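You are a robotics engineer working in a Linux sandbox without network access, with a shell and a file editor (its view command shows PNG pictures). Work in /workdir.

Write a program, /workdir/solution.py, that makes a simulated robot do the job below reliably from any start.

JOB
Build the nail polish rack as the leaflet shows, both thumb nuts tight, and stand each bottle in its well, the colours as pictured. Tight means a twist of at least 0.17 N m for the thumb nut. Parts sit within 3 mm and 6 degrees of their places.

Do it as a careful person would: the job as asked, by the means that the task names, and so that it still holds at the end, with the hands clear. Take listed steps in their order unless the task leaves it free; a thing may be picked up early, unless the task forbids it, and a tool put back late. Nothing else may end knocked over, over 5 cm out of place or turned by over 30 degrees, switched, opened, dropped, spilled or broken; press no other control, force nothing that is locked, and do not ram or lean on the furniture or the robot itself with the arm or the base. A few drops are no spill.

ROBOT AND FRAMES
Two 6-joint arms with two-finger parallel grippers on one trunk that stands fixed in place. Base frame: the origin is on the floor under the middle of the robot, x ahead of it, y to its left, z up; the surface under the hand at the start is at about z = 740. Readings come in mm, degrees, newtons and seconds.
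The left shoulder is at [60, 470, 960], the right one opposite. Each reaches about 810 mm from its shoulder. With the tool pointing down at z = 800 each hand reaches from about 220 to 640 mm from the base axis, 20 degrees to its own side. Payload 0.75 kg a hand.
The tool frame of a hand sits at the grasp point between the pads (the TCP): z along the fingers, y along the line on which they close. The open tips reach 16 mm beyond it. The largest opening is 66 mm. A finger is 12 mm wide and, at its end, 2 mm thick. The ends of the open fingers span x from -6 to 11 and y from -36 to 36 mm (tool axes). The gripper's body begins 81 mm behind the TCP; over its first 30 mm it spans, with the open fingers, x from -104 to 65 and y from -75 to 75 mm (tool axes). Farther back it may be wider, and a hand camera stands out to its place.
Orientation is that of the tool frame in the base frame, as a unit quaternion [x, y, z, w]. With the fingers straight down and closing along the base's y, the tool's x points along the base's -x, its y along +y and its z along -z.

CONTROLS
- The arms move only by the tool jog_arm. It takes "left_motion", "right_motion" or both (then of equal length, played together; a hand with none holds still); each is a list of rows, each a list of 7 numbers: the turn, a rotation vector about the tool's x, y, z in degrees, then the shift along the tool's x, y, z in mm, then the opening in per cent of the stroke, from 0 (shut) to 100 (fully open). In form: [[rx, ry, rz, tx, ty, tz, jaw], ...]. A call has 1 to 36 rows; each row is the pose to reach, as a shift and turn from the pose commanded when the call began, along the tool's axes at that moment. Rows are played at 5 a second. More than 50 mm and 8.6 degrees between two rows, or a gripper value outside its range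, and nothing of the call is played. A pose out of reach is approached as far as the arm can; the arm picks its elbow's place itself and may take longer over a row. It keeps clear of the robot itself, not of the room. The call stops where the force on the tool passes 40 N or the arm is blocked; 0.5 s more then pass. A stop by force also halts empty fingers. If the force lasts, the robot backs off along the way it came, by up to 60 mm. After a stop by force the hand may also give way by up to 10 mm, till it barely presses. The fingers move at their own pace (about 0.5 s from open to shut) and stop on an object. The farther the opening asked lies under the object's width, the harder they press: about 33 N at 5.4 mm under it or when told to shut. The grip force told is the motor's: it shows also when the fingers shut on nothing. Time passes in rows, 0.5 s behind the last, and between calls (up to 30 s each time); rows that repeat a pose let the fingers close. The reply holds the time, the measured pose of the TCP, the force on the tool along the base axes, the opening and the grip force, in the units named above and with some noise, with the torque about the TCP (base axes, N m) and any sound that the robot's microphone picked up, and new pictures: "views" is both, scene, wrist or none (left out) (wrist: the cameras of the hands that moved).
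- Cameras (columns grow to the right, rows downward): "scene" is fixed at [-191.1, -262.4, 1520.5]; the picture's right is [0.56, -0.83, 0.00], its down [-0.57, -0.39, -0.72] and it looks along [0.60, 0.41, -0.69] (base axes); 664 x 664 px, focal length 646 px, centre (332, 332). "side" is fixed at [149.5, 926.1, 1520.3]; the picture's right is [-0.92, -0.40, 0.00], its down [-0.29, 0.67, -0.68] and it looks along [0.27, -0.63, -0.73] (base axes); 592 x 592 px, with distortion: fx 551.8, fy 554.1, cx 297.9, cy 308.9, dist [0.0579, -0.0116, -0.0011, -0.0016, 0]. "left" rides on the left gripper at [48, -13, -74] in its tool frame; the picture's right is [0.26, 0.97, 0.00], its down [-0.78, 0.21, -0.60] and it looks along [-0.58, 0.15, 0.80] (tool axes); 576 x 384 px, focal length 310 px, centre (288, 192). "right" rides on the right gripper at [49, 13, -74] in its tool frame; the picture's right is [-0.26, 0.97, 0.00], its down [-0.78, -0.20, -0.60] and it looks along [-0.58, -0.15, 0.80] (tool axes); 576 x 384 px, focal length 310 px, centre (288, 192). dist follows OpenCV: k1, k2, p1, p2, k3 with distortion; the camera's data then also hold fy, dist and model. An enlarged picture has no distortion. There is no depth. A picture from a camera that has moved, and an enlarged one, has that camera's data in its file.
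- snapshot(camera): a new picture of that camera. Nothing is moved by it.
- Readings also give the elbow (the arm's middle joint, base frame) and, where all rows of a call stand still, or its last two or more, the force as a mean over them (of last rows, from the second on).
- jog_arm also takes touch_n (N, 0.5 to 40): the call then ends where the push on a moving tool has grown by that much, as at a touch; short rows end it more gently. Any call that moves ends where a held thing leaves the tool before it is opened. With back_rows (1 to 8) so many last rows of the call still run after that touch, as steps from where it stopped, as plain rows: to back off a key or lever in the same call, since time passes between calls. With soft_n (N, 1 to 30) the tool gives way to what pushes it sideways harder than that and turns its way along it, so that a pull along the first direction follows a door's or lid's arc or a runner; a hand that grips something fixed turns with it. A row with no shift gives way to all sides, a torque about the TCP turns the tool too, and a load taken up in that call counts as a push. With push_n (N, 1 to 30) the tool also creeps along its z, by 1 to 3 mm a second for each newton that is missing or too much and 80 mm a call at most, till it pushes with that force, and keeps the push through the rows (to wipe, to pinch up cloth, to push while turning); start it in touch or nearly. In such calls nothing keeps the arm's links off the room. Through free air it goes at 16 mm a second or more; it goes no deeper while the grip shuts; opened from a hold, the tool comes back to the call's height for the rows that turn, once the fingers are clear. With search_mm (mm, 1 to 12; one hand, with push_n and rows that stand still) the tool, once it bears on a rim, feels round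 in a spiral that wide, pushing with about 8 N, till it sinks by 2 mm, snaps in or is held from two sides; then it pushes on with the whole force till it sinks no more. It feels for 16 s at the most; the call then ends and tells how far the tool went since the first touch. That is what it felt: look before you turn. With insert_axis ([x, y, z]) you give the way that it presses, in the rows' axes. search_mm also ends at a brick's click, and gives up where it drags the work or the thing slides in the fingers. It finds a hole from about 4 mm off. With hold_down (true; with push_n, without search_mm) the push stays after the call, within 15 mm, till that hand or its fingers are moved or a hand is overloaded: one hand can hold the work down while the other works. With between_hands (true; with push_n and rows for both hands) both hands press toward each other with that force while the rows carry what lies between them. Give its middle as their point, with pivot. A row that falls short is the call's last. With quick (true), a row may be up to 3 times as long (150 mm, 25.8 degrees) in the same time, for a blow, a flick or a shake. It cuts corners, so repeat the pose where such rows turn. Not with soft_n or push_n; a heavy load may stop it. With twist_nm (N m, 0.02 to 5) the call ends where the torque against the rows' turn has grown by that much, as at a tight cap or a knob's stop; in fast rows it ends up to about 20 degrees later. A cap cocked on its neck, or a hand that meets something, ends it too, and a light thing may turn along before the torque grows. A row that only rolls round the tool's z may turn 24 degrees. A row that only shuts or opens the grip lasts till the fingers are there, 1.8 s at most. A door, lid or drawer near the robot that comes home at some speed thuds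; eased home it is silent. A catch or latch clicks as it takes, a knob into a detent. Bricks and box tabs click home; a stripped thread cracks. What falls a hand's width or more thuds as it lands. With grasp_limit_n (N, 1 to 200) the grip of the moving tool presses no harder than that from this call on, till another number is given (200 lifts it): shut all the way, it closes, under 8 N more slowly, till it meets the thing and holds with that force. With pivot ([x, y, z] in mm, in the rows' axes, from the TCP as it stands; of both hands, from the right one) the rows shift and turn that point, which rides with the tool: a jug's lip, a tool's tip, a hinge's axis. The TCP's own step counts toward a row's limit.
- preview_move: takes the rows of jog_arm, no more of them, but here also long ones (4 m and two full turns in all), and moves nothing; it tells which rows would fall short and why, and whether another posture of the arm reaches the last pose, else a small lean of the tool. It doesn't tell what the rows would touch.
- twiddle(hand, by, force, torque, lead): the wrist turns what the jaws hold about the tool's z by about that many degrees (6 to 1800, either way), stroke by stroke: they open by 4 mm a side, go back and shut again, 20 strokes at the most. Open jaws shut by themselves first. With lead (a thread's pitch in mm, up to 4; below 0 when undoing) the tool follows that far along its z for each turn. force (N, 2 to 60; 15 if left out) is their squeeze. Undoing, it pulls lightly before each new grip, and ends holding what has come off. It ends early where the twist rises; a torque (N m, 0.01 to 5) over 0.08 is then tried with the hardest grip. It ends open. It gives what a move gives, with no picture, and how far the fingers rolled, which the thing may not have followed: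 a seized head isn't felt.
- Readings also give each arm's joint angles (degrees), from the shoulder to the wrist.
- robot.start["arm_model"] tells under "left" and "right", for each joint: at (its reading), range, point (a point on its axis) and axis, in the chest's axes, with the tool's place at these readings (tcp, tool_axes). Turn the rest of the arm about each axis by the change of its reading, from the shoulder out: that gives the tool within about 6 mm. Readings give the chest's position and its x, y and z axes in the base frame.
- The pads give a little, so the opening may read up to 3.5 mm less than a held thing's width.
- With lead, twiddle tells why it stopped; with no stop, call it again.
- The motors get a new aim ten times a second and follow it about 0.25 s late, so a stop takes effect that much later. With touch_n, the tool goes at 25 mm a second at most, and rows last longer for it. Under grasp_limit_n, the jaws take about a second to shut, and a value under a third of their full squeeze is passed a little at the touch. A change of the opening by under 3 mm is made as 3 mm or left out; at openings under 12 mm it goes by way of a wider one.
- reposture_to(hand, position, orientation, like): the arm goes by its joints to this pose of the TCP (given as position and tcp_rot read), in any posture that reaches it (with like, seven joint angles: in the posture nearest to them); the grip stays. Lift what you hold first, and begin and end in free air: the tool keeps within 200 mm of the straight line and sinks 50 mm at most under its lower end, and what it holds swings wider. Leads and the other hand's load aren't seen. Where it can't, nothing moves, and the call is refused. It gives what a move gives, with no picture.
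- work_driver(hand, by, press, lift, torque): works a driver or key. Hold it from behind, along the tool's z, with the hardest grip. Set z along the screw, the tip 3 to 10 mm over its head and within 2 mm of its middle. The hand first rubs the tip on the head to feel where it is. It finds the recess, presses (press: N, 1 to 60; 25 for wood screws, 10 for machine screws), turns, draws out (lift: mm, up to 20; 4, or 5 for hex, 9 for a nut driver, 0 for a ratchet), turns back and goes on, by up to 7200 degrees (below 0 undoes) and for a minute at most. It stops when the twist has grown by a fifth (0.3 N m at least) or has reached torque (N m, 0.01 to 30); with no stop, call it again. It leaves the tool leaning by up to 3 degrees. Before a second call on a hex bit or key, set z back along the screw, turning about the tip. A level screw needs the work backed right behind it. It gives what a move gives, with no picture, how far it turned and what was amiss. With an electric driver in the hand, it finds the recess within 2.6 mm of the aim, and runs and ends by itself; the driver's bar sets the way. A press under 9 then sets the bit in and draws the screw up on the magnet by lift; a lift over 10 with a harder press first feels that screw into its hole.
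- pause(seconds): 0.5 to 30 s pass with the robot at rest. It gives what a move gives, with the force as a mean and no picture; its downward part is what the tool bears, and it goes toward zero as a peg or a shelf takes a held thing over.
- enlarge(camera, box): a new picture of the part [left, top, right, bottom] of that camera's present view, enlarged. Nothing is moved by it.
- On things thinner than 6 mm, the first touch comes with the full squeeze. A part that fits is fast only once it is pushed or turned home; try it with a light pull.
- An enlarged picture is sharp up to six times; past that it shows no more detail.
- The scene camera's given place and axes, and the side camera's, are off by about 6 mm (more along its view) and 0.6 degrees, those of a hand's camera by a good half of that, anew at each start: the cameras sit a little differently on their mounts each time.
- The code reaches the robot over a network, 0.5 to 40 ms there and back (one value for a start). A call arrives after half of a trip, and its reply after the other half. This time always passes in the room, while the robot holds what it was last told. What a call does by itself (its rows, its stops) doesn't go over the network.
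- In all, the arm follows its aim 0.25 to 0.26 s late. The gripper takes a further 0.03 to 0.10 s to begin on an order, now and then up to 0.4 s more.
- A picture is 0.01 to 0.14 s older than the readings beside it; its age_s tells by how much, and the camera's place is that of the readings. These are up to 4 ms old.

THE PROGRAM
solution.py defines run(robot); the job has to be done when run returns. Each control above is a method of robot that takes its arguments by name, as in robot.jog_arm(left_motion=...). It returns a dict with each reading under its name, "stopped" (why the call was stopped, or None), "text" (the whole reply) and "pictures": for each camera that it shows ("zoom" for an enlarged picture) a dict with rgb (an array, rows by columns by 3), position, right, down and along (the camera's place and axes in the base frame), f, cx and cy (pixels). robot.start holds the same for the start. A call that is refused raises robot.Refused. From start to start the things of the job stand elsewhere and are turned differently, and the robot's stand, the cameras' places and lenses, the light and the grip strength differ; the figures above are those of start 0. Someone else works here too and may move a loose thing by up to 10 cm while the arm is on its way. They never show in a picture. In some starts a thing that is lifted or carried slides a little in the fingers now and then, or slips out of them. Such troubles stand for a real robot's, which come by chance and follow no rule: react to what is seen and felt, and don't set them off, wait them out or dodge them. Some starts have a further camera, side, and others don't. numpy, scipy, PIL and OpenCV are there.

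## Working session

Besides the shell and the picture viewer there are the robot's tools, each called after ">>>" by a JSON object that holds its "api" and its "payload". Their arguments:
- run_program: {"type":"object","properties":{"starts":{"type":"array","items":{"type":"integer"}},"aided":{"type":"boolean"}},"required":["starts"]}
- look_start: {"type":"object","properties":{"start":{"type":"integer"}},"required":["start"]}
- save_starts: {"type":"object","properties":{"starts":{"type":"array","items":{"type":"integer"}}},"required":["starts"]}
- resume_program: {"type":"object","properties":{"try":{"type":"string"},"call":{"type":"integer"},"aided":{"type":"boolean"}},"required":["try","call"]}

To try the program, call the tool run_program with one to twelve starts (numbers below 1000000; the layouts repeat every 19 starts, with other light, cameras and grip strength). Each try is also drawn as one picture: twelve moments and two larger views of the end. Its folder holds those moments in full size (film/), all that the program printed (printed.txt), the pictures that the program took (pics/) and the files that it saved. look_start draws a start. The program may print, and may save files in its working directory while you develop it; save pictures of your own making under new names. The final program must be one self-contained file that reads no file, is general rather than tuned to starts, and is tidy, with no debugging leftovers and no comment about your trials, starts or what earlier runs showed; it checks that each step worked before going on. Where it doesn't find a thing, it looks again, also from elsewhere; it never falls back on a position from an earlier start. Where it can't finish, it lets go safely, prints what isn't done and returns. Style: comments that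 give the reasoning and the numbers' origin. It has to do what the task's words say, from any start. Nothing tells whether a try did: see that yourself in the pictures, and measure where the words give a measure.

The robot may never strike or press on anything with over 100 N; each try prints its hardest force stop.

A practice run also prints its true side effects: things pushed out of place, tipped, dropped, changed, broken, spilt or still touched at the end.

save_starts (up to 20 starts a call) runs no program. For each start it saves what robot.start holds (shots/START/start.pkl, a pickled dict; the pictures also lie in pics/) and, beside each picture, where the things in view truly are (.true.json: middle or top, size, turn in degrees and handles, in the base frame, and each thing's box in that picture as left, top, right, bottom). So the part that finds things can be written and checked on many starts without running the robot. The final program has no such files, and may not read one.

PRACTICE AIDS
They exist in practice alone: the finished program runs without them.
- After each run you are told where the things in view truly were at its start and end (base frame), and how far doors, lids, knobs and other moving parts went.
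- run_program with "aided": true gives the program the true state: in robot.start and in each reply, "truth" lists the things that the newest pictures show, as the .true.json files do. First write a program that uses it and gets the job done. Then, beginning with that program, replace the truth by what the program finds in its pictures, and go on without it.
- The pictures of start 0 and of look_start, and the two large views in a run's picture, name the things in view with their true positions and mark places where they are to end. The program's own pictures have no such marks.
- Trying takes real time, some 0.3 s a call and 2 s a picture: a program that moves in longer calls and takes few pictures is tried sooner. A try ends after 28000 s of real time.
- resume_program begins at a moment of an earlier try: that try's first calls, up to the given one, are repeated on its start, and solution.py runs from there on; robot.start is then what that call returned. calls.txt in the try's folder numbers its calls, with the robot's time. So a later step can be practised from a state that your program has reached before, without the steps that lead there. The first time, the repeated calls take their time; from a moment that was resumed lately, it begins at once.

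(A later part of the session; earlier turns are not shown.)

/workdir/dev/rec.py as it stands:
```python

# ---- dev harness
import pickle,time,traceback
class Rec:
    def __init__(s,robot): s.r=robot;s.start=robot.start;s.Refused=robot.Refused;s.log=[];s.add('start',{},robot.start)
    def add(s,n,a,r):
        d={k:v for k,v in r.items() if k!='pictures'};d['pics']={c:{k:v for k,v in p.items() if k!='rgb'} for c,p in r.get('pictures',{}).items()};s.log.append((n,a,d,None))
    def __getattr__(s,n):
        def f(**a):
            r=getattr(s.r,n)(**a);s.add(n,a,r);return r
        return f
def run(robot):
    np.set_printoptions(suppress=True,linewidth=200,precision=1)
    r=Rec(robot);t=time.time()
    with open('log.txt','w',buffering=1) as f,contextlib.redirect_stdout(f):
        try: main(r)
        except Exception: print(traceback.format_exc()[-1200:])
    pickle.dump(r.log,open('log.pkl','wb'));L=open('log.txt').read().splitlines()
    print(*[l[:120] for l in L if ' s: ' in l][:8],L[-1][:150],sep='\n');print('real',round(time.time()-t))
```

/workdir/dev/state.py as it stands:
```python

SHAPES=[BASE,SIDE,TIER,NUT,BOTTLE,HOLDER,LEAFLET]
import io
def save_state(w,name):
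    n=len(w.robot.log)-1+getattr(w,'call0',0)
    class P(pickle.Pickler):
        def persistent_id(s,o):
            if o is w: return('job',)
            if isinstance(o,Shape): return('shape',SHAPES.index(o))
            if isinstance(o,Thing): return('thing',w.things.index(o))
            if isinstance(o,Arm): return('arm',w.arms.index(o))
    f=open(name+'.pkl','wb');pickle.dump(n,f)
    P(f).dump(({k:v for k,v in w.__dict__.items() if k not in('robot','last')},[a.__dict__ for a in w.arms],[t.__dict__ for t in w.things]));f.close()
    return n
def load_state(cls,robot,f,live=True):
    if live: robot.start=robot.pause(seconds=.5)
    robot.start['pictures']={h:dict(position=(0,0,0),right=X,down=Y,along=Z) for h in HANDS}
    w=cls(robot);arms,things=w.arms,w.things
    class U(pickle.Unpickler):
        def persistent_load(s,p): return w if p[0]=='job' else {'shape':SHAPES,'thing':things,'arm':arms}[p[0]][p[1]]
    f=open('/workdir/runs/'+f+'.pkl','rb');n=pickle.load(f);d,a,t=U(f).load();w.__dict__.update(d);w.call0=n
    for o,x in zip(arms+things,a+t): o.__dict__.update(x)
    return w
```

```bash
cd /workdir; ls; wc -l src/* dev/*.py; cat dev/b.sh; cat src/10_geometry.py src/20_shapes.py
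```

```text
__pycache__
dev
pics
runs
shots
solution.py
src
start0
   162 src/10_geometry.py
   162 src/20_shapes.py
   174 src/30_fitting.py
   152 src/40_find.py
   232 src/50_arm.py
   230 src/60_world.py
   174 src/65_looking.py
   203 src/70_handling.py
   347 src/80_job.py
    40 dev/bundle.py
    16 dev/det.py
    11 dev/e1.py
    35 dev/fric.py
    30 dev/full.py
    13 dev/g1.py
    32 dev/kin.py
    30 dev/lay.py
    74 dev/lib.py
    14 dev/map.py
    12 dev/mont.py
    31 dev/plan.py
    19 dev/rec.py
    23 dev/state.py
     8 dev/sub.py
    82 dev/v0.py
  2306 total
#!/bin/bash
cd /workdir; cat src/*.py dev/rec.py dev/state.py dev/full.py "$@" > solution.py; python3 -m py_compile solution.py
import collections
import contextlib
import copy
import functools
import itertools
import math

import cv2
import numpy as np
from scipy.optimize import least_squares, linear_sum_assignment
from scipy.spatial.transform import Rotation

TABLE = 740.0
HANDS = ('left', 'right')
X, Y, Z = np.eye(3)


class Trouble(Exception):
    """A step has not worked; the caller looks again and retries."""


# ------------------------------------------------------------------ frames
# Poses are 4 x 4 matrices in mm; angles are in degrees throughout.

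def turn(axis, angle):
    """Rotation matrix about coordinate axis 0, 1 or 2."""
    c, s = math.cos(math.radians(angle)), math.sin(math.radians(angle))
    i, j = (axis + 1) % 3, (axis + 2) % 3
    R = np.eye(3)
    R[i, i], R[i, j], R[j, i], R[j, j] = c, -s, s, c
    return R


def frame(p=(0, 0, 0), R=None, yaw=0.0):
    T = np.eye(4)
    T[:3, :3] = turn(2, yaw) if R is None else R
    T[:3, 3] = p
    return T


def inv(T):
    return frame(-T[:3, :3].T @ T[:3, 3], T[:3, :3].T)


def put(T, points):
    return np.asarray(points, float) @ T[:3, :3].T + T[:3, 3]


def nudge(T, v):
    """T shifted by v[:3] and turned about its own origin by the rotation vector v[3:]."""
    R = cv2.Rodrigues(np.radians(np.asarray(v[3:], float)))[0]
    return frame(T[:3, 3] + v[:3], R @ T[:3, :3])


def gap(A, B):
    """The v for which nudge(B, v) is A."""
    return np.r_[A[:3, 3] - B[:3, 3],
                 Rotation.from_matrix(A[:3, :3] @ B[:3, :3].T).as_rotvec(degrees=True)]


def raised(T, dz):
    return frame(T[:3, 3] + dz * Z, T[:3, :3])


def yaw_of(T):
    return math.degrees(math.atan2(T[1, 0], T[0, 0]))


def lean_of(T):
    return math.degrees(math.acos(min(1.0, T[2, 2])))


def upright(T, z=None):
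    return frame((T[0, 3], T[1, 3], T[2, 3] if z is None else z), yaw=yaw_of(T))


def wrap(angle):
    return (angle + 180) % 360 - 180


def size(v):
    return float(np.linalg.norm(v))


def unit(v):
    return v / np.maximum(np.linalg.norm(v, axis=-1, keepdims=True), 1e-9)


def apart(A, B):
    """Distance between two poses as seen from above."""
    return size(A[:2, 3] - B[:2, 3])


def down(heading, tilt=0.0):
    """Tool axes with the fingers down. The hand camera looks towards `heading`,
    and a positive tilt swings the fingers that way too."""
    return turn(2, heading) @ np.diag([-1.0, 1, -1]) @ turn(1, -tilt)


# -------------------------------------------------------------- kinematics
# Link lengths and ranges are those of robot.start["arm_model"].

SENSE = {'left': -1, 'right': 1}
SHOULDER = {'left': np.array([60.0, 470, 960]), 'right': np.array([60.0, -470, 960])}
UPPER_ARM, FOREARM, HAND = np.array([59.55, 0, 300]), 300.0, 199.8
# Some degrees inside the ranges, so that corrections still fit. The elbow is
# straight at 11 degrees and the wrist at 0; near these the joints swing wildly.
JOINT_LOW = np.array([-165, -95, 30, -150, 12, -168])
JOINT_HIGH = np.array([165, 68.3, 160, 150, 121, 168])


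def chain(hand, q):
    """Tool pose, elbow, wrist centre and the six joint axes."""
    s = SENSE[hand]
    R1 = turn(2, s * q[0])
    R2 = R1 @ turn(1, q[1])
    R3 = R2 @ turn(1, q[2])
    R4 = R3 @ turn(2, s * q[3])
    R5 = R4 @ turn(1, q[4])
    R6 = R5 @ turn(2, s * q[5])
    elbow = SHOULDER[hand] + R2 @ UPPER_ARM
    wrist = elbow + FOREARM * R3[:, 2]
    axes = np.array([s * Z, R1[:, 1], R1[:, 1], s * R3[:, 2], R4[:, 1], s * R5[:, 2]])
    return frame(wrist + HAND * R6[:, 2], R6), elbow, wrist, axes


def azimuth(hand, point):
    """The direction in which a point lies from the shoulder."""
    return math.degrees(math.atan2(point[1] - SHOULDER[hand][1], point[0] - SHOULDER[hand][0]))


def stretch(hand, points):
    """How far points lie from the shoulder, as seen from above."""
    return np.linalg.norm(points[..., :2] - SHOULDER[hand][:2], axis=-1)


def tool_at(hand, q):
    return chain(hand, q)[0]


def jacobian(hand, q, point):
    """Shift of a point that rides on the tool, and the tool's turn, per degree of each joint."""
    _, elbow, wrist, axes = chain(hand, q)
    pivots = np.array([SHOULDER[hand], SHOULDER[hand], elbow, wrist, wrist, wrist])
    return np.vstack([np.radians(np.cross(axes, point - pivots)).T, axes.T])


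def joints_for(hand, T):
    """The elbow-up joint angles for a tool pose, or None beyond the arm's length."""
    s = SENSE[hand]
    w = T[:3, 3] - HAND * T[:3, 2] - SHOULDER[hand]
    upper, crank = size(UPPER_ARM), math.atan2(UPPER_ARM[0], UPPER_ARM[2])
    c = (w @ w - upper ** 2 - FOREARM ** 2) / (2 * upper * FOREARM)
    if abs(c) > 1:
        return None
    bend = math.acos(c)
    swing = (math.atan2(math.hypot(w[0], w[1]), w[2])
             - math.atan2(FOREARM * math.sin(bend), upper + FOREARM * c))
    waist = math.atan2(w[1], w[0])
    M = (turn(2, math.degrees(waist)) @ turn(1, math.degrees(swing + bend))).T @ T[:3, :3]
    return np.degrees([s * waist, swing - crank, bend + crank, s * math.atan2(M[1, 2], M[0, 2]),
                       math.acos(np.clip(M[2, 2], -1, 1)), s * math.atan2(M[2, 1], -M[2, 0])])


# ------------------------------------------------------------------ shapes
# A row of an edge table is: point, tangent, the normals of the two faces that
# meet there, and a flag for the rim of a hole, which is darker on its inside.

def line(a, b, face, wall=(0, 0, 0), rim=0, step=5.0):
    a, b = np.array(a, float), np.array(b, float)
    n = max(3, round(size(b - a) / step))
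    inset = min(0.2, 2.0 / size(b - a))  # corners are rounded or blurred
    points = a + (b - a) * np.linspace(inset, 1 - inset, n)[:, None]
    return np.hstack([points, np.tile(np.r_[unit(b - a), face, wall, rim], (n, 1))])


def circle(centre, r, face=Z, rim=0, n=24):
    a = np.arange(n) * 2 * np.pi / n
    out = np.c_[np.cos(a), np.sin(a), np.zeros(n)]
    return np.c_[centre + r * out, np.cross(Z, out), np.tile(face, (n, 1)),
                 -out if rim else out, np.full(n, rim)]


def rectangle(x0, x1, y0, y1, z, face=Z, rim=0, step=5.0):
    s = -1 if rim else 1
    return np.vstack([line((x0, y0, z), (x1, y0, z), face, -s * Y, rim, step),
                      line((x0, y1, z), (x1, y1, z), face, s * Y, rim, step),
                      line((x0, y0, z), (x0, y1, z), face, -s * X, rim, step),
                      line((x1, y0, z), (x1, y1, z), face, s * X, rim, step)])


def block(x0, x1, y0, y1, z0, z1):
    """A solid: its pose, its half sizes and whether it is round about its z."""
    return (frame(((x0 + x1) / 2, (y0 + y1) / 2, (z0 + z1) / 2)),
            np.array([x1 - x0, y1 - y0, z1 - z0]) / 2, False)


def post(x, y, r, z0, z1):
    return block(x - r, x + r, y - r, y + r, z0, z1)[:2] + (True,)


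def moved(T, solids):
    return [(T @ S, half, is_round) for S, half, is_round in solids]


def moved_edges(T, E):
    turned = (E[:, 3:12].reshape(-1, 3) @ T[:3, :3].T).reshape(-1, 9)
    return np.c_[put(T, E[:, :3]), turned, E[:, 12]]


class Shape:
    """Sharp edges, the outlines of turned parts (x, y, z0, r0, z1, r1), and solids."""

    def __init__(self, edges, solids, cones=()):
        self.sharp, self.solids, self.cones = np.vstack(edges), solids, list(cones)
        self.height = max(T[2, 3] + half[2] for T, half, _ in solids)

    def edges(self, T, eye):
        """The edges that face the eye when the shape has the pose T."""
        e = put(inv(T), eye)
        rows = [self.sharp]
        for x, y, z0, r0, z1, r1 in self.cones:
            d = np.array([e[0] - x, e[1] - y, 0])
            k = (r0 + (r1 - r0) * (e[2] - z0) / (z1 - z0)) / max(size(d), 1e-6)
            for s in (1, -1) if abs(k) < 0.9 else ():
                out = k * unit(d) + s * math.sqrt(1 - k * k) * np.cross(Z, unit(d))
                rows.append(line((x, y, z0) + r0 * out, (x, y, z1) + r1 * out,
                                 unit(e - (x, y, z0)), out, step=3.0))
        E = np.vstack(rows)
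        sight = unit(e - E[:, :3])
        facing = np.maximum((sight * E[:, 6:9]).sum(1), (sight * E[:, 9:12]).sum(1))
        return moved_edges(T, E[facing > 0.03])


def joined(parts):
    """One rigid shape from (shape, pose) pairs; the poses may only turn about z."""
    cones = [(*put(T, (x, y, z0)), r0, z1 + T[2, 3], r1)
             for shape, T in parts for x, y, z0, r0, z1, r1 in shape.cones]
    return Shape([moved_edges(T, shape.sharp) for shape, T in parts],
                 [solid for shape, T in parts for solid in moved(T, shape.solids)], cones)


def hidden(points, eye, solids, grow):
    """Which points have one of the solids, grown by `grow`, between them and the eye."""
    out = np.zeros(len(points), bool)
    for T, half, is_round in solids:
        p = (points - T[:3, 3]) @ T[:3, :3]
        d = (eye - T[:3, 3]) @ T[:3, :3] - p + 1e-9
        half = half + grow
        a, b = (-half - p) / d, (half - p) / d
        first, last = np.minimum(a, b).max(1), np.maximum(a, b).min(1)
        if is_round:
            dd, pd = (d[:, :2] ** 2).sum(1), (p[:, :2] * d[:, :2]).sum(1)
            root = np.sqrt(np.maximum(pd ** 2 - dd * ((p[:, :2] ** 2).sum(1) - half[0] ** 2), 0))
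            first, last = np.maximum(first, (-pd - root) / dd), np.minimum(last, (root - pd) / dd)
        out |= np.maximum(first, 0) < np.minimum(last, 1)
    return out


def clearance(points, solids):
    """Each point's distance from the nearest solid; negative inside."""
    best, columns = np.full(len(points), 1e3), np.ascontiguousarray(np.transpose(points))
    for T, half, is_round in solids:
        d = np.abs(T[:3, :3].T @ (columns - T[:3, 3:]))
        if is_round:
            d[0], d[1] = np.sqrt(d[0] ** 2 + d[1] ** 2), -1e3
        d -= half[:, None]
        best = np.minimum(best, np.sqrt((np.maximum(d, 0) ** 2).sum(0)) + np.minimum(d.max(0), 0))
    return best


# The parts of the kit, measured in close pictures. Each has its origin in the
# middle of its underside; the rack's x runs from left to right, its y to the back.
COLUMNS = (-50.0, 0.0, 50.0)
WELL_R = 15.25
BASE_FEET, BASE_TOP, FRONT_Y = 4.0, 22.0, -56.4
SLOT_X, SLOT_Y, SLOT_FLOOR = 95.0, 21.5, 10.0
STEP_LOW, STEP_HIGH, PIN_Y, PIN_TOP, STUD_TOP = 42.2, 88.2, 24.0, 58.0, 117.0
TIER_TOP, WELL_DEPTH, NUT_TOP, BOTTLE_TOP = 18.0, 10.0, 13.0, 78.0
HOLDER_X, HOLDER_FLOOR, HOLDER_TOP = 33.0, 6.0, 17.0

BASE = Shape(
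    [rectangle(-115, 115, -82.5, 82.5, BASE_TOP, step=7), rectangle(-115, 115, -82.5, 82.5, BASE_FEET, -Z, step=10)]
    + [circle((x, FRONT_Y, BASE_TOP), WELL_R, rim=1) for x in COLUMNS]
    + [rectangle(x - 6.4, x + 6.4, SLOT_Y - 48.4, SLOT_Y + 48.4, BASE_TOP, rim=1) for x in (-SLOT_X, SLOT_X)],
    [block(-115, 115, -82.5, 82.5, BASE_FEET, BASE_TOP)])

SIDE = Shape(
    [line((s * 5.85, a, h), (s * 5.85, b, h), Z, s * X, step=3)
     for s in (-1, 1) for a, b, h in ((-47.8, 0, STEP_LOW), (0, 47.8, STEP_HIGH))]
    + [line((s * 5.85, y, a), (s * 5.85, y, b), s * X, out * Y, step=4) for s in (-1, 1)
       for y, a, b, out in ((-47.8, 0, STEP_LOW, -1), (0, STEP_LOW, STEP_HIGH, -1), (47.8, 0, STEP_HIGH, 1))]
    + [line((-5.85, y, h), (5.85, y, h), Z, out * Y, step=1)
       for y, h, out in ((-47.8, STEP_LOW, -1), (0, STEP_HIGH, -1), (47.8, STEP_HIGH, 1))]
    + [line((s * 5.85, -47.8, 0), (s * 5.85, 47.8, 0), -Z, s * X) for s in (-1, 1)]
    + [circle((0, PIN_Y, STUD_TOP + 0.3), 2.0, n=14), circle((0, -PIN_Y, PIN_TOP), 1.75, n=10)],
    [block(-6, 6, -48, 48, 0, STEP_LOW), block(-6, 6, 0, 48, 0, STEP_HIGH),
     post(0, -PIN_Y, 3, STEP_LOW, PIN_TOP), post(0, PIN_Y, 3, STEP_HIGH, STUD_TOP)],
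    [(0, -PIN_Y, STEP_LOW, 3, PIN_TOP - 2, 3), (0, PIN_Y, STEP_HIGH, 3, STUD_TOP - 2, 3)])

TIER = Shape(
    [rectangle(-110, 110, -22, 22, TIER_TOP), rectangle(-110, 110, -22, 22, 0, -Z, step=8)]
    + [circle((x, 0, TIER_TOP), WELL_R, rim=1) for x in COLUMNS]
    + [circle((x, 0, TIER_TOP), 3.5, rim=1, n=12) for x in (-SLOT_X, SLOT_X)],
    [block(-110, 110, -22, 22, 0, TIER_TOP)])

NUT = Shape([circle((0, 0, NUT_TOP), 11.8, n=32), circle((0, 0, NUT_TOP), 3.2, n=16),
             circle((0, 0, 5.3), 12.4, -Z)],
            [post(0, 0, 12.3, 5, NUT_TOP), post(0, 0, 7, 0, 5)])

BOTTLE = Shape(
    [circle((0, 0, BOTTLE_TOP - 0.3), 6.3, n=20), circle((0, 0, 43), 8.3, -Z), circle((0, 0, 35), 14.4, n=32),
     circle((0, 0, 0.7), 14.4, -Z)],
    [post(0, 0, 14.5, 0, 35), post(0, 0, 11.5, 35, 40), post(0, 0, 8, 40, 58), post(0, 0, 7, 58, BOTTLE_TOP)],
    [(0, 0, 1, 14.5, 35, 14.5), (0, 0, 43, 8.3, 77, 6.8)])

HOLDER = Shape([rectangle(-52, 52, -58, 58, HOLDER_TOP), rectangle(-52, 52, -58, 58, 0, -Z, step=8)],
               [block(-52, 52, -58, 58, 0, HOLDER_TOP)])
IN_HOLDER = [frame((x, 0, HOLDER_FLOOR)) for x in (-HOLDER_X, HOLDER_X)]

# The leaflet is an A3 sheet that leans back by 30 degrees on a stand; its origin is the middle of its foot.
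LEAFLET = Shape([line((0, -210, 0), (0, 210, 0), -X)],
                [block(0, 300, -212, 212, 0, 20)] + moved(frame(R=turn(1, 30)), [block(0, 10, -212, 212, 0, 302)]))
TABLE_WIDTH = 1300.0
```

```bash
cd /workdir; cat src/30_fitting.py src/40_find.py
```

```text
# ---------------------------------------------------- fitting shapes to pictures

def finger_hulls(opening):
    """Convex pieces of both fingers (blade and knuckle), as corners in the tool frame."""
    blade = ((16.3, -2.5, 7.5, 0, 2.5), (-34, -20.5, 18, 5, 23.5), (-60, -30, 23, 7.5, 26))
    knuckle = ((-33, 0, 23, 5, 26), (-44, 0, 28, 5, 28), (-60, 0, 28, 7, 28))
    return [np.array([(x, s * (opening / 2 + y), z) for z, x0, x1, y0, y1 in piece
                      for x in (x0, x1) for y in (y0, y1)])
            for s in (-1, 1) for piece in (blade, knuckle)]


def finger_shape(opening):
    """The straight outlines of the fingers, as measured in the hand cameras' pictures."""
    edges = []
    for s in (-1, 1):
        y = s * opening / 2
        edges += [line((-2.3, y, 16), (7.25, y, 16), -s * Y, Z, step=1.2),
                  line((-2.3, y, 16), (-20.35, y + s * 4.95, -34), -s * Y, -X, step=2.5),
                  line((7.25, y + s * 2.4, 16), (14.67, y + s * 17.52, -20), X, s * Y, step=2)]
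    return Shape(edges, [block(0, 0, 0, 0, 0, 0)])


class Shot:
    """A picture and the believed pose T of its camera."""

    def __init__(self, picture, T):
        self.rgb, self.T = np.asarray(picture['rgb']), T
        self.f = picture['f']
        self.centre = np.array([picture['cx'], picture['cy']]) - 0.5  # to pixel indices
        self.fine = cv2.GaussianBlur(self.rgb.astype(np.float32), (0, 0), 0.8)
        self.fine *= 150 / np.percentile(self.fine[::4, ::4, 1], 85)  # evens out the exposure
        self.free = np.ones(self.rgb.shape[:2], np.uint8)
        self.free[[0, 1, -2, -1]] = self.free[:, [0, 1, -2, -1]] = 0

    @property
    def eye(self):
        return self.T[:3, 3]

    def tones(self):
        """Logarithms of the colours against the table's, which is the commonest light grey."""
        pixels = self.fine[::3, ::3][self.free[::3, ::3] > 0] + 1
        greyness = pixels.max(1) / pixels.min(1)
        grey = pixels[greyness <= max(1.35, np.percentile(greyness, 10))]
        table = np.median(grey[grey[:, 1] >= np.median(grey[:, 1])], 0)
        return np.log(self.fine / table + 0.03).astype(np.float32)

    def seen_from(self, T):
        """The same picture with its camera's pose given in the frame T."""
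        other = copy.copy(self)
        other.T = inv(T) @ self.T
        return other

    def project(self, points):
        p = (points - self.eye) @ self.T[:3, :3]
        return p[..., :2] / np.maximum(p[..., 2:], 5.0) * self.f + self.centre

    def cover(self, points, pixels=3):
        """Leaves out the part of the picture that the hull of these points takes."""
        hull = cv2.convexHull(np.round(self.project(points)).astype(np.int32))
        cv2.fillConvexPoly(self.free, hull, 0)
        cv2.polylines(self.free, [hull], True, 0, 2 * pixels)

    def read(self, image, uv):
        """Values of an image at sub-pixel places; zero outside."""
        grid = uv.reshape(len(uv), -1, 2).astype(np.float32)
        return cv2.remap(image, grid, None, cv2.INTER_LINEAR).reshape(uv.shape[:-1] + image.shape[2:])

    def sees(self, points):
        return self.read(self.free, self.project(points)) > 0

    def across(self, E):
        """Pixels of edge points and their normals in the picture, towards the second face."""
        uv = self.project(E[:, :3])
        t = unit(self.project(E[:, :3] + 0.1 * E[:, 3:6]) - uv)
        n = np.c_[-t[:, 1], t[:, 0]]
        side = ((self.project(E[:, :3] + 0.1 * E[:, 9:12]) - uv) * n).sum(1)
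        return uv, np.where(side[:, None] < 0, -n, n)

    def visible(self, shape, T, others=()):
        E = shape.edges(T, self.eye)
        E = E[self.sees(E[:, :3])] if len(E) else E
        # Own solids are shrunk so that they don't hide their own edges; others
        # are grown by the doubt about their place.
        return E[~hidden(E[:, :3], self.eye, moved(T, shape.solids), -0.7)
                 & ~hidden(E[:, :3], self.eye, others, 1.2)]

    def find_edges(self, E, reach):
        """For each edge point the offset (pixels) and the strength of the best step near it."""
        uv, n = self.across(E)
        s = np.arange(-reach - 1, reach + 1.01, 0.5)
        rays = uv[:, None] + s[:, None] * n[:, None]
        along = np.c_[-n[:, 1], n[:, 0]][:, None]
        profile = sum(self.read(self.fine, rays + k * along) for k in (-1.2, 0, 1.2)) / 3
        step = step_strength(profile[:, 2:] - profile[:, :-2], E[:, 12:] > 0)
        s = s[1:-1]
        peak = (step[:, 1:-1] >= step[:, :-2]) & (step[:, 1:-1] >= step[:, 2:])
        # The root keeps a faint near edge from losing to a strong one farther off.
        merit = peak * np.sqrt(np.maximum(step[:, 1:-1] - 1.5, 0)) * np.exp(-(s[1:-1] / reach) ** 2)
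        k, i = merit.argmax(1) + 1, np.arange(len(E))
        a, b, c = step[i, k - 1], step[i, k], step[i, k + 1]
        offset = s[k] + 0.25 * np.clip((a - c) / np.minimum(a - 2 * b + c, -1e-3), -1, 1)
        return uv, n, offset, b * (merit.max(1) > 0) * (self.read(self.free, uv + offset[:, None] * n) > 0)

    def slopes(self, blur):
        soft = cv2.GaussianBlur(self.fine, (0, 0), blur)
        return [cv2.Sobel(soft, cv2.CV_32F, *d, scale=blur / 8) * self.free[..., None] for d in ((1, 0), (0, 1))]

    def agreement(self, E, slopes, uv):
        """How well the edge points lie on steps of their direction, for each column of trial pixels."""
        n = self.across(E)[1]
        gx, gy = (self.read(slope, uv) for slope in slopes)
        nx, ny = n[:, :1, None], n[:, 1:, None]
        step = step_strength(gx * nx + gy * ny, E[:, 12:] > 0) - np.linalg.norm(gy * nx - gx * ny, axis=2)
        return np.clip(step, 0, 10).mean(0)

    def best_shift(self, E, reach):
        """The shift (pixels) that suits the most edge points."""
        blur = max(1.0, reach / 16)
        s = np.arange(-reach, reach + 0.1, blur)
        shifts = np.stack(np.meshgrid(s, s), -1).reshape(-1, 2)
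        score = self.agreement(E, self.slopes(blur), self.project(E[:, :3])[:, None] + shifts)
        return shifts[np.argmax(score * (1 - 0.15 * (shifts ** 2).sum(1) / reach ** 2))]


def step_strength(change, is_rim):
    return np.where(is_rim, -change.sum(-1) / math.sqrt(3), np.sqrt((change ** 2).sum(-1)))


class Fit:
    """A fitted pose T, the picture's information on it, and the share of edges found."""

    def __init__(self, T, info=np.zeros((6, 6)), share=0.0, count=0):
        self.T, self.info, self.share, self.count = T, info, share, count

    def good(self, share=0.55, count=25):
        return self.share >= share and self.count >= count


def fit(shot, shape, prior, doubt, others=(), search=0.0, start=None):
    """Fits a shape's pose to a picture.

    `doubt` holds the six standard deviations of the prior pose, along the axes
    of the picture's frame. `search` (mm) first tries shifts up to that far.
    """
    T = prior if start is None else start
    stiffness = np.diag(1 / np.asarray(doubt, float) ** 2)
    result = Fit(T)
    for stage, reach in enumerate((5,) * (2 + int(search // 7)) + (4, 3, 2.5, 2, 2)):
        E = shot.visible(shape, T, others)
        if len(E) < 8:
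            return Fit(prior)
        uv, n, offset, strength = shot.find_edges(E, reach)
        weight = np.clip(strength / 8, 0, 1)
        p = (E[:, :3] - shot.eye) @ shot.T[:3, :3]
        if stage == 0 and search:
            some = E[::max(1, len(E) // 160)]
            offset = n @ shot.best_shift(some, search * shot.f / np.median(p[:, 2]))
            weight = np.ones(len(E))
        g = shot.f / p[:, 2:] * np.c_[n, -(n * p[:, :2]).sum(1) / p[:, 2]] @ shot.T[:3, :3].T
        J = np.c_[g, np.radians(np.cross(E[:, :3] - T[:3, 3], g))]
        pull, v = stiffness @ gap(prior, T), np.zeros(6)
        for k in range(5):
            miss = offset - J @ v
            # Neighbouring points share their errors, so each counts as 1 px of noise.
            w = weight / (1 + (miss / (reach / 4)) ** 2) if k or stage else weight
            info = J.T @ (J * w[:, None])
            v = np.linalg.solve(info + stiffness, J.T @ (w * offset) + pull)
        T = nudge(T, v)
        found = (np.abs(offset - J @ v) < 1.0) & (strength > 3.5)
        result = Fit(T, info, found.mean(), int(found.sum()))
    return result


# ---------------------------------------------------------- finding things

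# Standard deviations of a pose before a picture refines it (mm, then degrees).
LOOSE = (8, 8, 0.4, 0.2, 0.2, 5)        # a thing lying on the table
KNOWN = (2, 2, 1.2, 0.4, 0.4, 1)        # one that has just been measured
UNCALIBRATED = (20, 20, 12, 4, 4, 5)    # anything, before the joint offsets are known

# Maps of the table cover all that the arms can reach.
CELL = 2.5
GRID = np.stack(np.meshgrid(np.arange(150, 870, CELL), np.arange(-680, 860, CELL), indexing='ij'), -1)

# Each polish's tones as the hand cameras see them: red over green, blue over green, brightest.
POLISH = {'blue': (-0.25, 0.46, -0.4), 'purple': (0.31, 0.59, -0.43), 'black': (0, 0, -1.2),
          'orange': (0.57, -0.42, -0.16), 'yellow': (0.1, -0.77, -0.12), 'green': (-0.52, -0.36, -0.58),
          'red': (0.82, 0.05, -0.38), 'pink': (0.36, 0.12, -0.2), 'white': (0, -0.02, -0.23)}


def wooden(shot):
    r, g, b = cv2.split(shot.tones)
    return np.clip((g - b - 0.15) / 0.2, 0, 1) * np.clip(2 - np.abs(r - g - 0.24) / 0.09, 0, 1)


def dark(shot):
    return np.clip((-0.35 - shot.tones.max(2)) / 0.3, 0, 1) * (1 - wooden(shot))


def busy(shot):
    """How much the picture changes at each pixel; this shows even a white bottle on the grey table."""
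    slopes = [cv2.Sobel(shot.tones, cv2.CV_32F, *d, scale=1 / 8) for d in ((1, 0), (0, 1))]
    change = np.sqrt((slopes[0] ** 2 + slopes[1] ** 2).max(2))
    return np.clip((change - 0.01) / 0.03, 0, 1) * cv2.erode(shot.free, np.ones((7, 7)))


def brightness(shot):
    return shot.tones[..., 1].copy()


def from_above(shots, likeness, z):
    """A map of what the steepest views see at the height z, and where any view sees it."""
    points, total, weights = np.dstack([GRID, np.full(GRID.shape[:2], z)]), 0, 0
    for shot in shots:
        uv = shot.project(points)
        weight = shot.read(shot.free, uv) * unit(shot.eye - points)[..., 2] ** 8
        total, weights = total + weight * shot.read(likeness(shot), uv), weights + weight
    return (total / (weights + 1e-5)).astype(np.float32), weights > 1e-4


def distances(solids, z, cells=GRID):
    """A map of the distance from the solids at the height z."""
    points = np.dstack([cells, np.full(cells.shape[:2], z)])
    return clearance(points.reshape(-1, 3), solids).reshape(cells.shape[:2])


def footprint_cells(shape):
    """A square of map cells about the origin that holds the shape, however it lies."""
    n = math.ceil(max(size(T[:3, 3]) + size(half) for T, half, _ in shape.solids) / CELL) + 7
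    s = np.arange(-n, n + 1) * CELL
    return np.stack(np.meshgrid(s, s, indexing='ij'), -1)


def guesses(shots, shape, rest, likeness, allowed):
    """Poses, best first, where a map shows the likeness inside the shape's outline and none around it.

    `rest` is the way that the shape lies on a floor at the origin.
    """
    solids = moved(rest, shape.solids)
    z, is_round = solids[0][0][2, 3], shape in (NUT, BOTTLE) and abs(rest[2, 2]) > 0.99
    seen = from_above(shots, likeness, TABLE + (2 if shape is BOTTLE and is_round else 1) * z)[0]
    yaws, scores = [0] if is_round else range(0, 180 if shape in (BASE, TIER, HOLDER) else 360, 6), []
    for yaw in yaws:
        d = distances(moved(frame(yaw=yaw), solids), z, footprint_cells(shape))
        inside, around = d < 0, (d > 4) & (d < 16)
        scores.append(cv2.filter2D(seen, -1, inside / inside.sum() - around / around.sum()))
    score, which = np.max(scores, 0) * allowed, np.argmax(scores, 0)
    peaks = np.argwhere((score > 0.12) & (score == cv2.dilate(score, np.ones((13, 13)))))
    return [frame((*GRID[i, j], TABLE), yaw=yaws[which[i, j]]) @ rest
            for i, j in sorted(peaks, key=lambda peak: -score[tuple(peak)])]


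def best_views(shots, shape, T, others, n=3):
    """The pictures that show most of a shape, and largest."""
    shown = [len(shot.visible(shape, T, others)) / max(1, len(shape.edges(T, shot.eye))) for shot in shots]
    order = np.argsort([-part ** 2 / size(shot.eye - T[:3, 3]) for part, shot in zip(shown, shots)])[:n]
    return [shots[k] for k in order if shown[k] > max(0.3, 0.6 * shown[order[0]])]


def confirm(shots, shape, T, others, doubt=LOOSE, search=14):
    """Fits a guess in its best view, and takes the share of edges found in the next views too."""
    views = best_views(shots, shape, T, others)
    if not views:
        return Fit(T)
    first = fit(views[0], shape, T, doubt, others, search)
    if not first.good(0.45, 15):
        return Fit(T)
    near = doubt if doubt is UNCALIBRATED else KNOWN
    fits = [first] + [fit(view, shape, first.T, near, others, 2 * near[0]) for view in views[1:]]
    return Fit(first.T, first.info, np.mean([f.share for f in fits]), sum(f.count for f in fits))


def polish_seen(shots, T, others):
    """The tones of the bottle at T, from the half of its body that mirrors the least light."""
    body = put(T, np.vstack([circle((0, 0, z), r, n=16)[:, :3]
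                             for z, r in ((40.3, 10), (38.5, 12.2), (30, 14.7), (20, 14.7), (10, 14.7))]))
    samples = []
    for shot in best_views(shots, BOTTLE, T, others):
        unseen = hidden(body, shot.eye, moved(T, BOTTLE.solids), -0.3) | hidden(body, shot.eye, others, 2)
        seen = body[~unseen & shot.sees(body)]
        samples += list(shot.read(shot.tones, shot.project(seen))) if len(seen) else []
    if len(samples) < 6:
        return np.full(3, np.nan)
    tones = np.array(samples)
    r, g, b = np.median(tones[tones.min(1) <= np.median(tones.min(1))], 0)
    return np.array([r - g, b - g, max(r, g, b)])


def rise_map(shots, solids, axis):
    """How much lighter the table gets along an axis of the map, away from the known things."""
    light, seen = from_above(shots, brightness, TABLE)
    usable = cv2.erode((seen & (distances(solids, TABLE + 8) > 12)).astype(np.uint8), np.ones((7, 7)))
    return np.clip(np.roll(light, -2, axis) - np.roll(light, 1, axis), -0.15, 0.15) * usable


def best_line(image, xs, length):
    """The line across the table, between two distances, along which a map is largest; its x points away."""
    best, middle = (-np.inf, None), GRID.mean((0, 1))
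    for yaw in np.arange(-18, 18.1, 0.75):
        places = (GRID - middle) @ turn(2, yaw)[:2, :2].T + middle
        index = ((places - GRID[0, 0]) / CELL).astype(np.float32)
        score = cv2.blur(cv2.remap(image, index[..., 1], index[..., 0], cv2.INTER_LINEAR), (round(length / CELL), 1))
        score[(places[..., 0] < xs[0]) | (places[..., 0] > xs[1]) | (np.abs(places[..., 1]) > 900 - length * 0.7)] = -np.inf
        if score.max() > best[0]:
            best = score.max(), frame((*places[np.unravel_index(score.argmax(), score.shape)], TABLE), yaw=yaw)
    return best[1]


def find_table(shots, base):
    """The table as a tall solid. It is lighter than the floor before it and at both its ends."""
    solids = moved(base, BASE.solids)
    edge = best_line(rise_map(shots, solids, 0), (150, base[0, 3] - 50), 1000)
    ahead = (GRID[:, 0, 0] > edge[0, 3] + 30) & (GRID[:, 0, 0] < edge[0, 3] + 400)
    rise, ys = rise_map(shots, solids, 1)[ahead].mean(0), GRID[0, :, 1]
    rise = cv2.blur(rise[:, None], (1, 3))[:, 0]
    middle = max(np.arange(-200, 300, CELL), key=lambda y: np.interp(y - TABLE_WIDTH / 2, ys, rise, 0, 0)
                 - np.interp(y + TABLE_WIDTH / 2, ys, rise, 0, 0)) - edge[1, 3]
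    return moved(edge, [block(0, 900, middle - TABLE_WIDTH / 2, middle + TABLE_WIDTH / 2, -1e3, 1e3)])


def find_leaflet(shots, base, solids):
    """The leaflet's foot is a thin shadow with the white margin beyond it."""
    return best_line(rise_map(shots, solids, 0), (base[0, 3] + 60, 860), 420)
```

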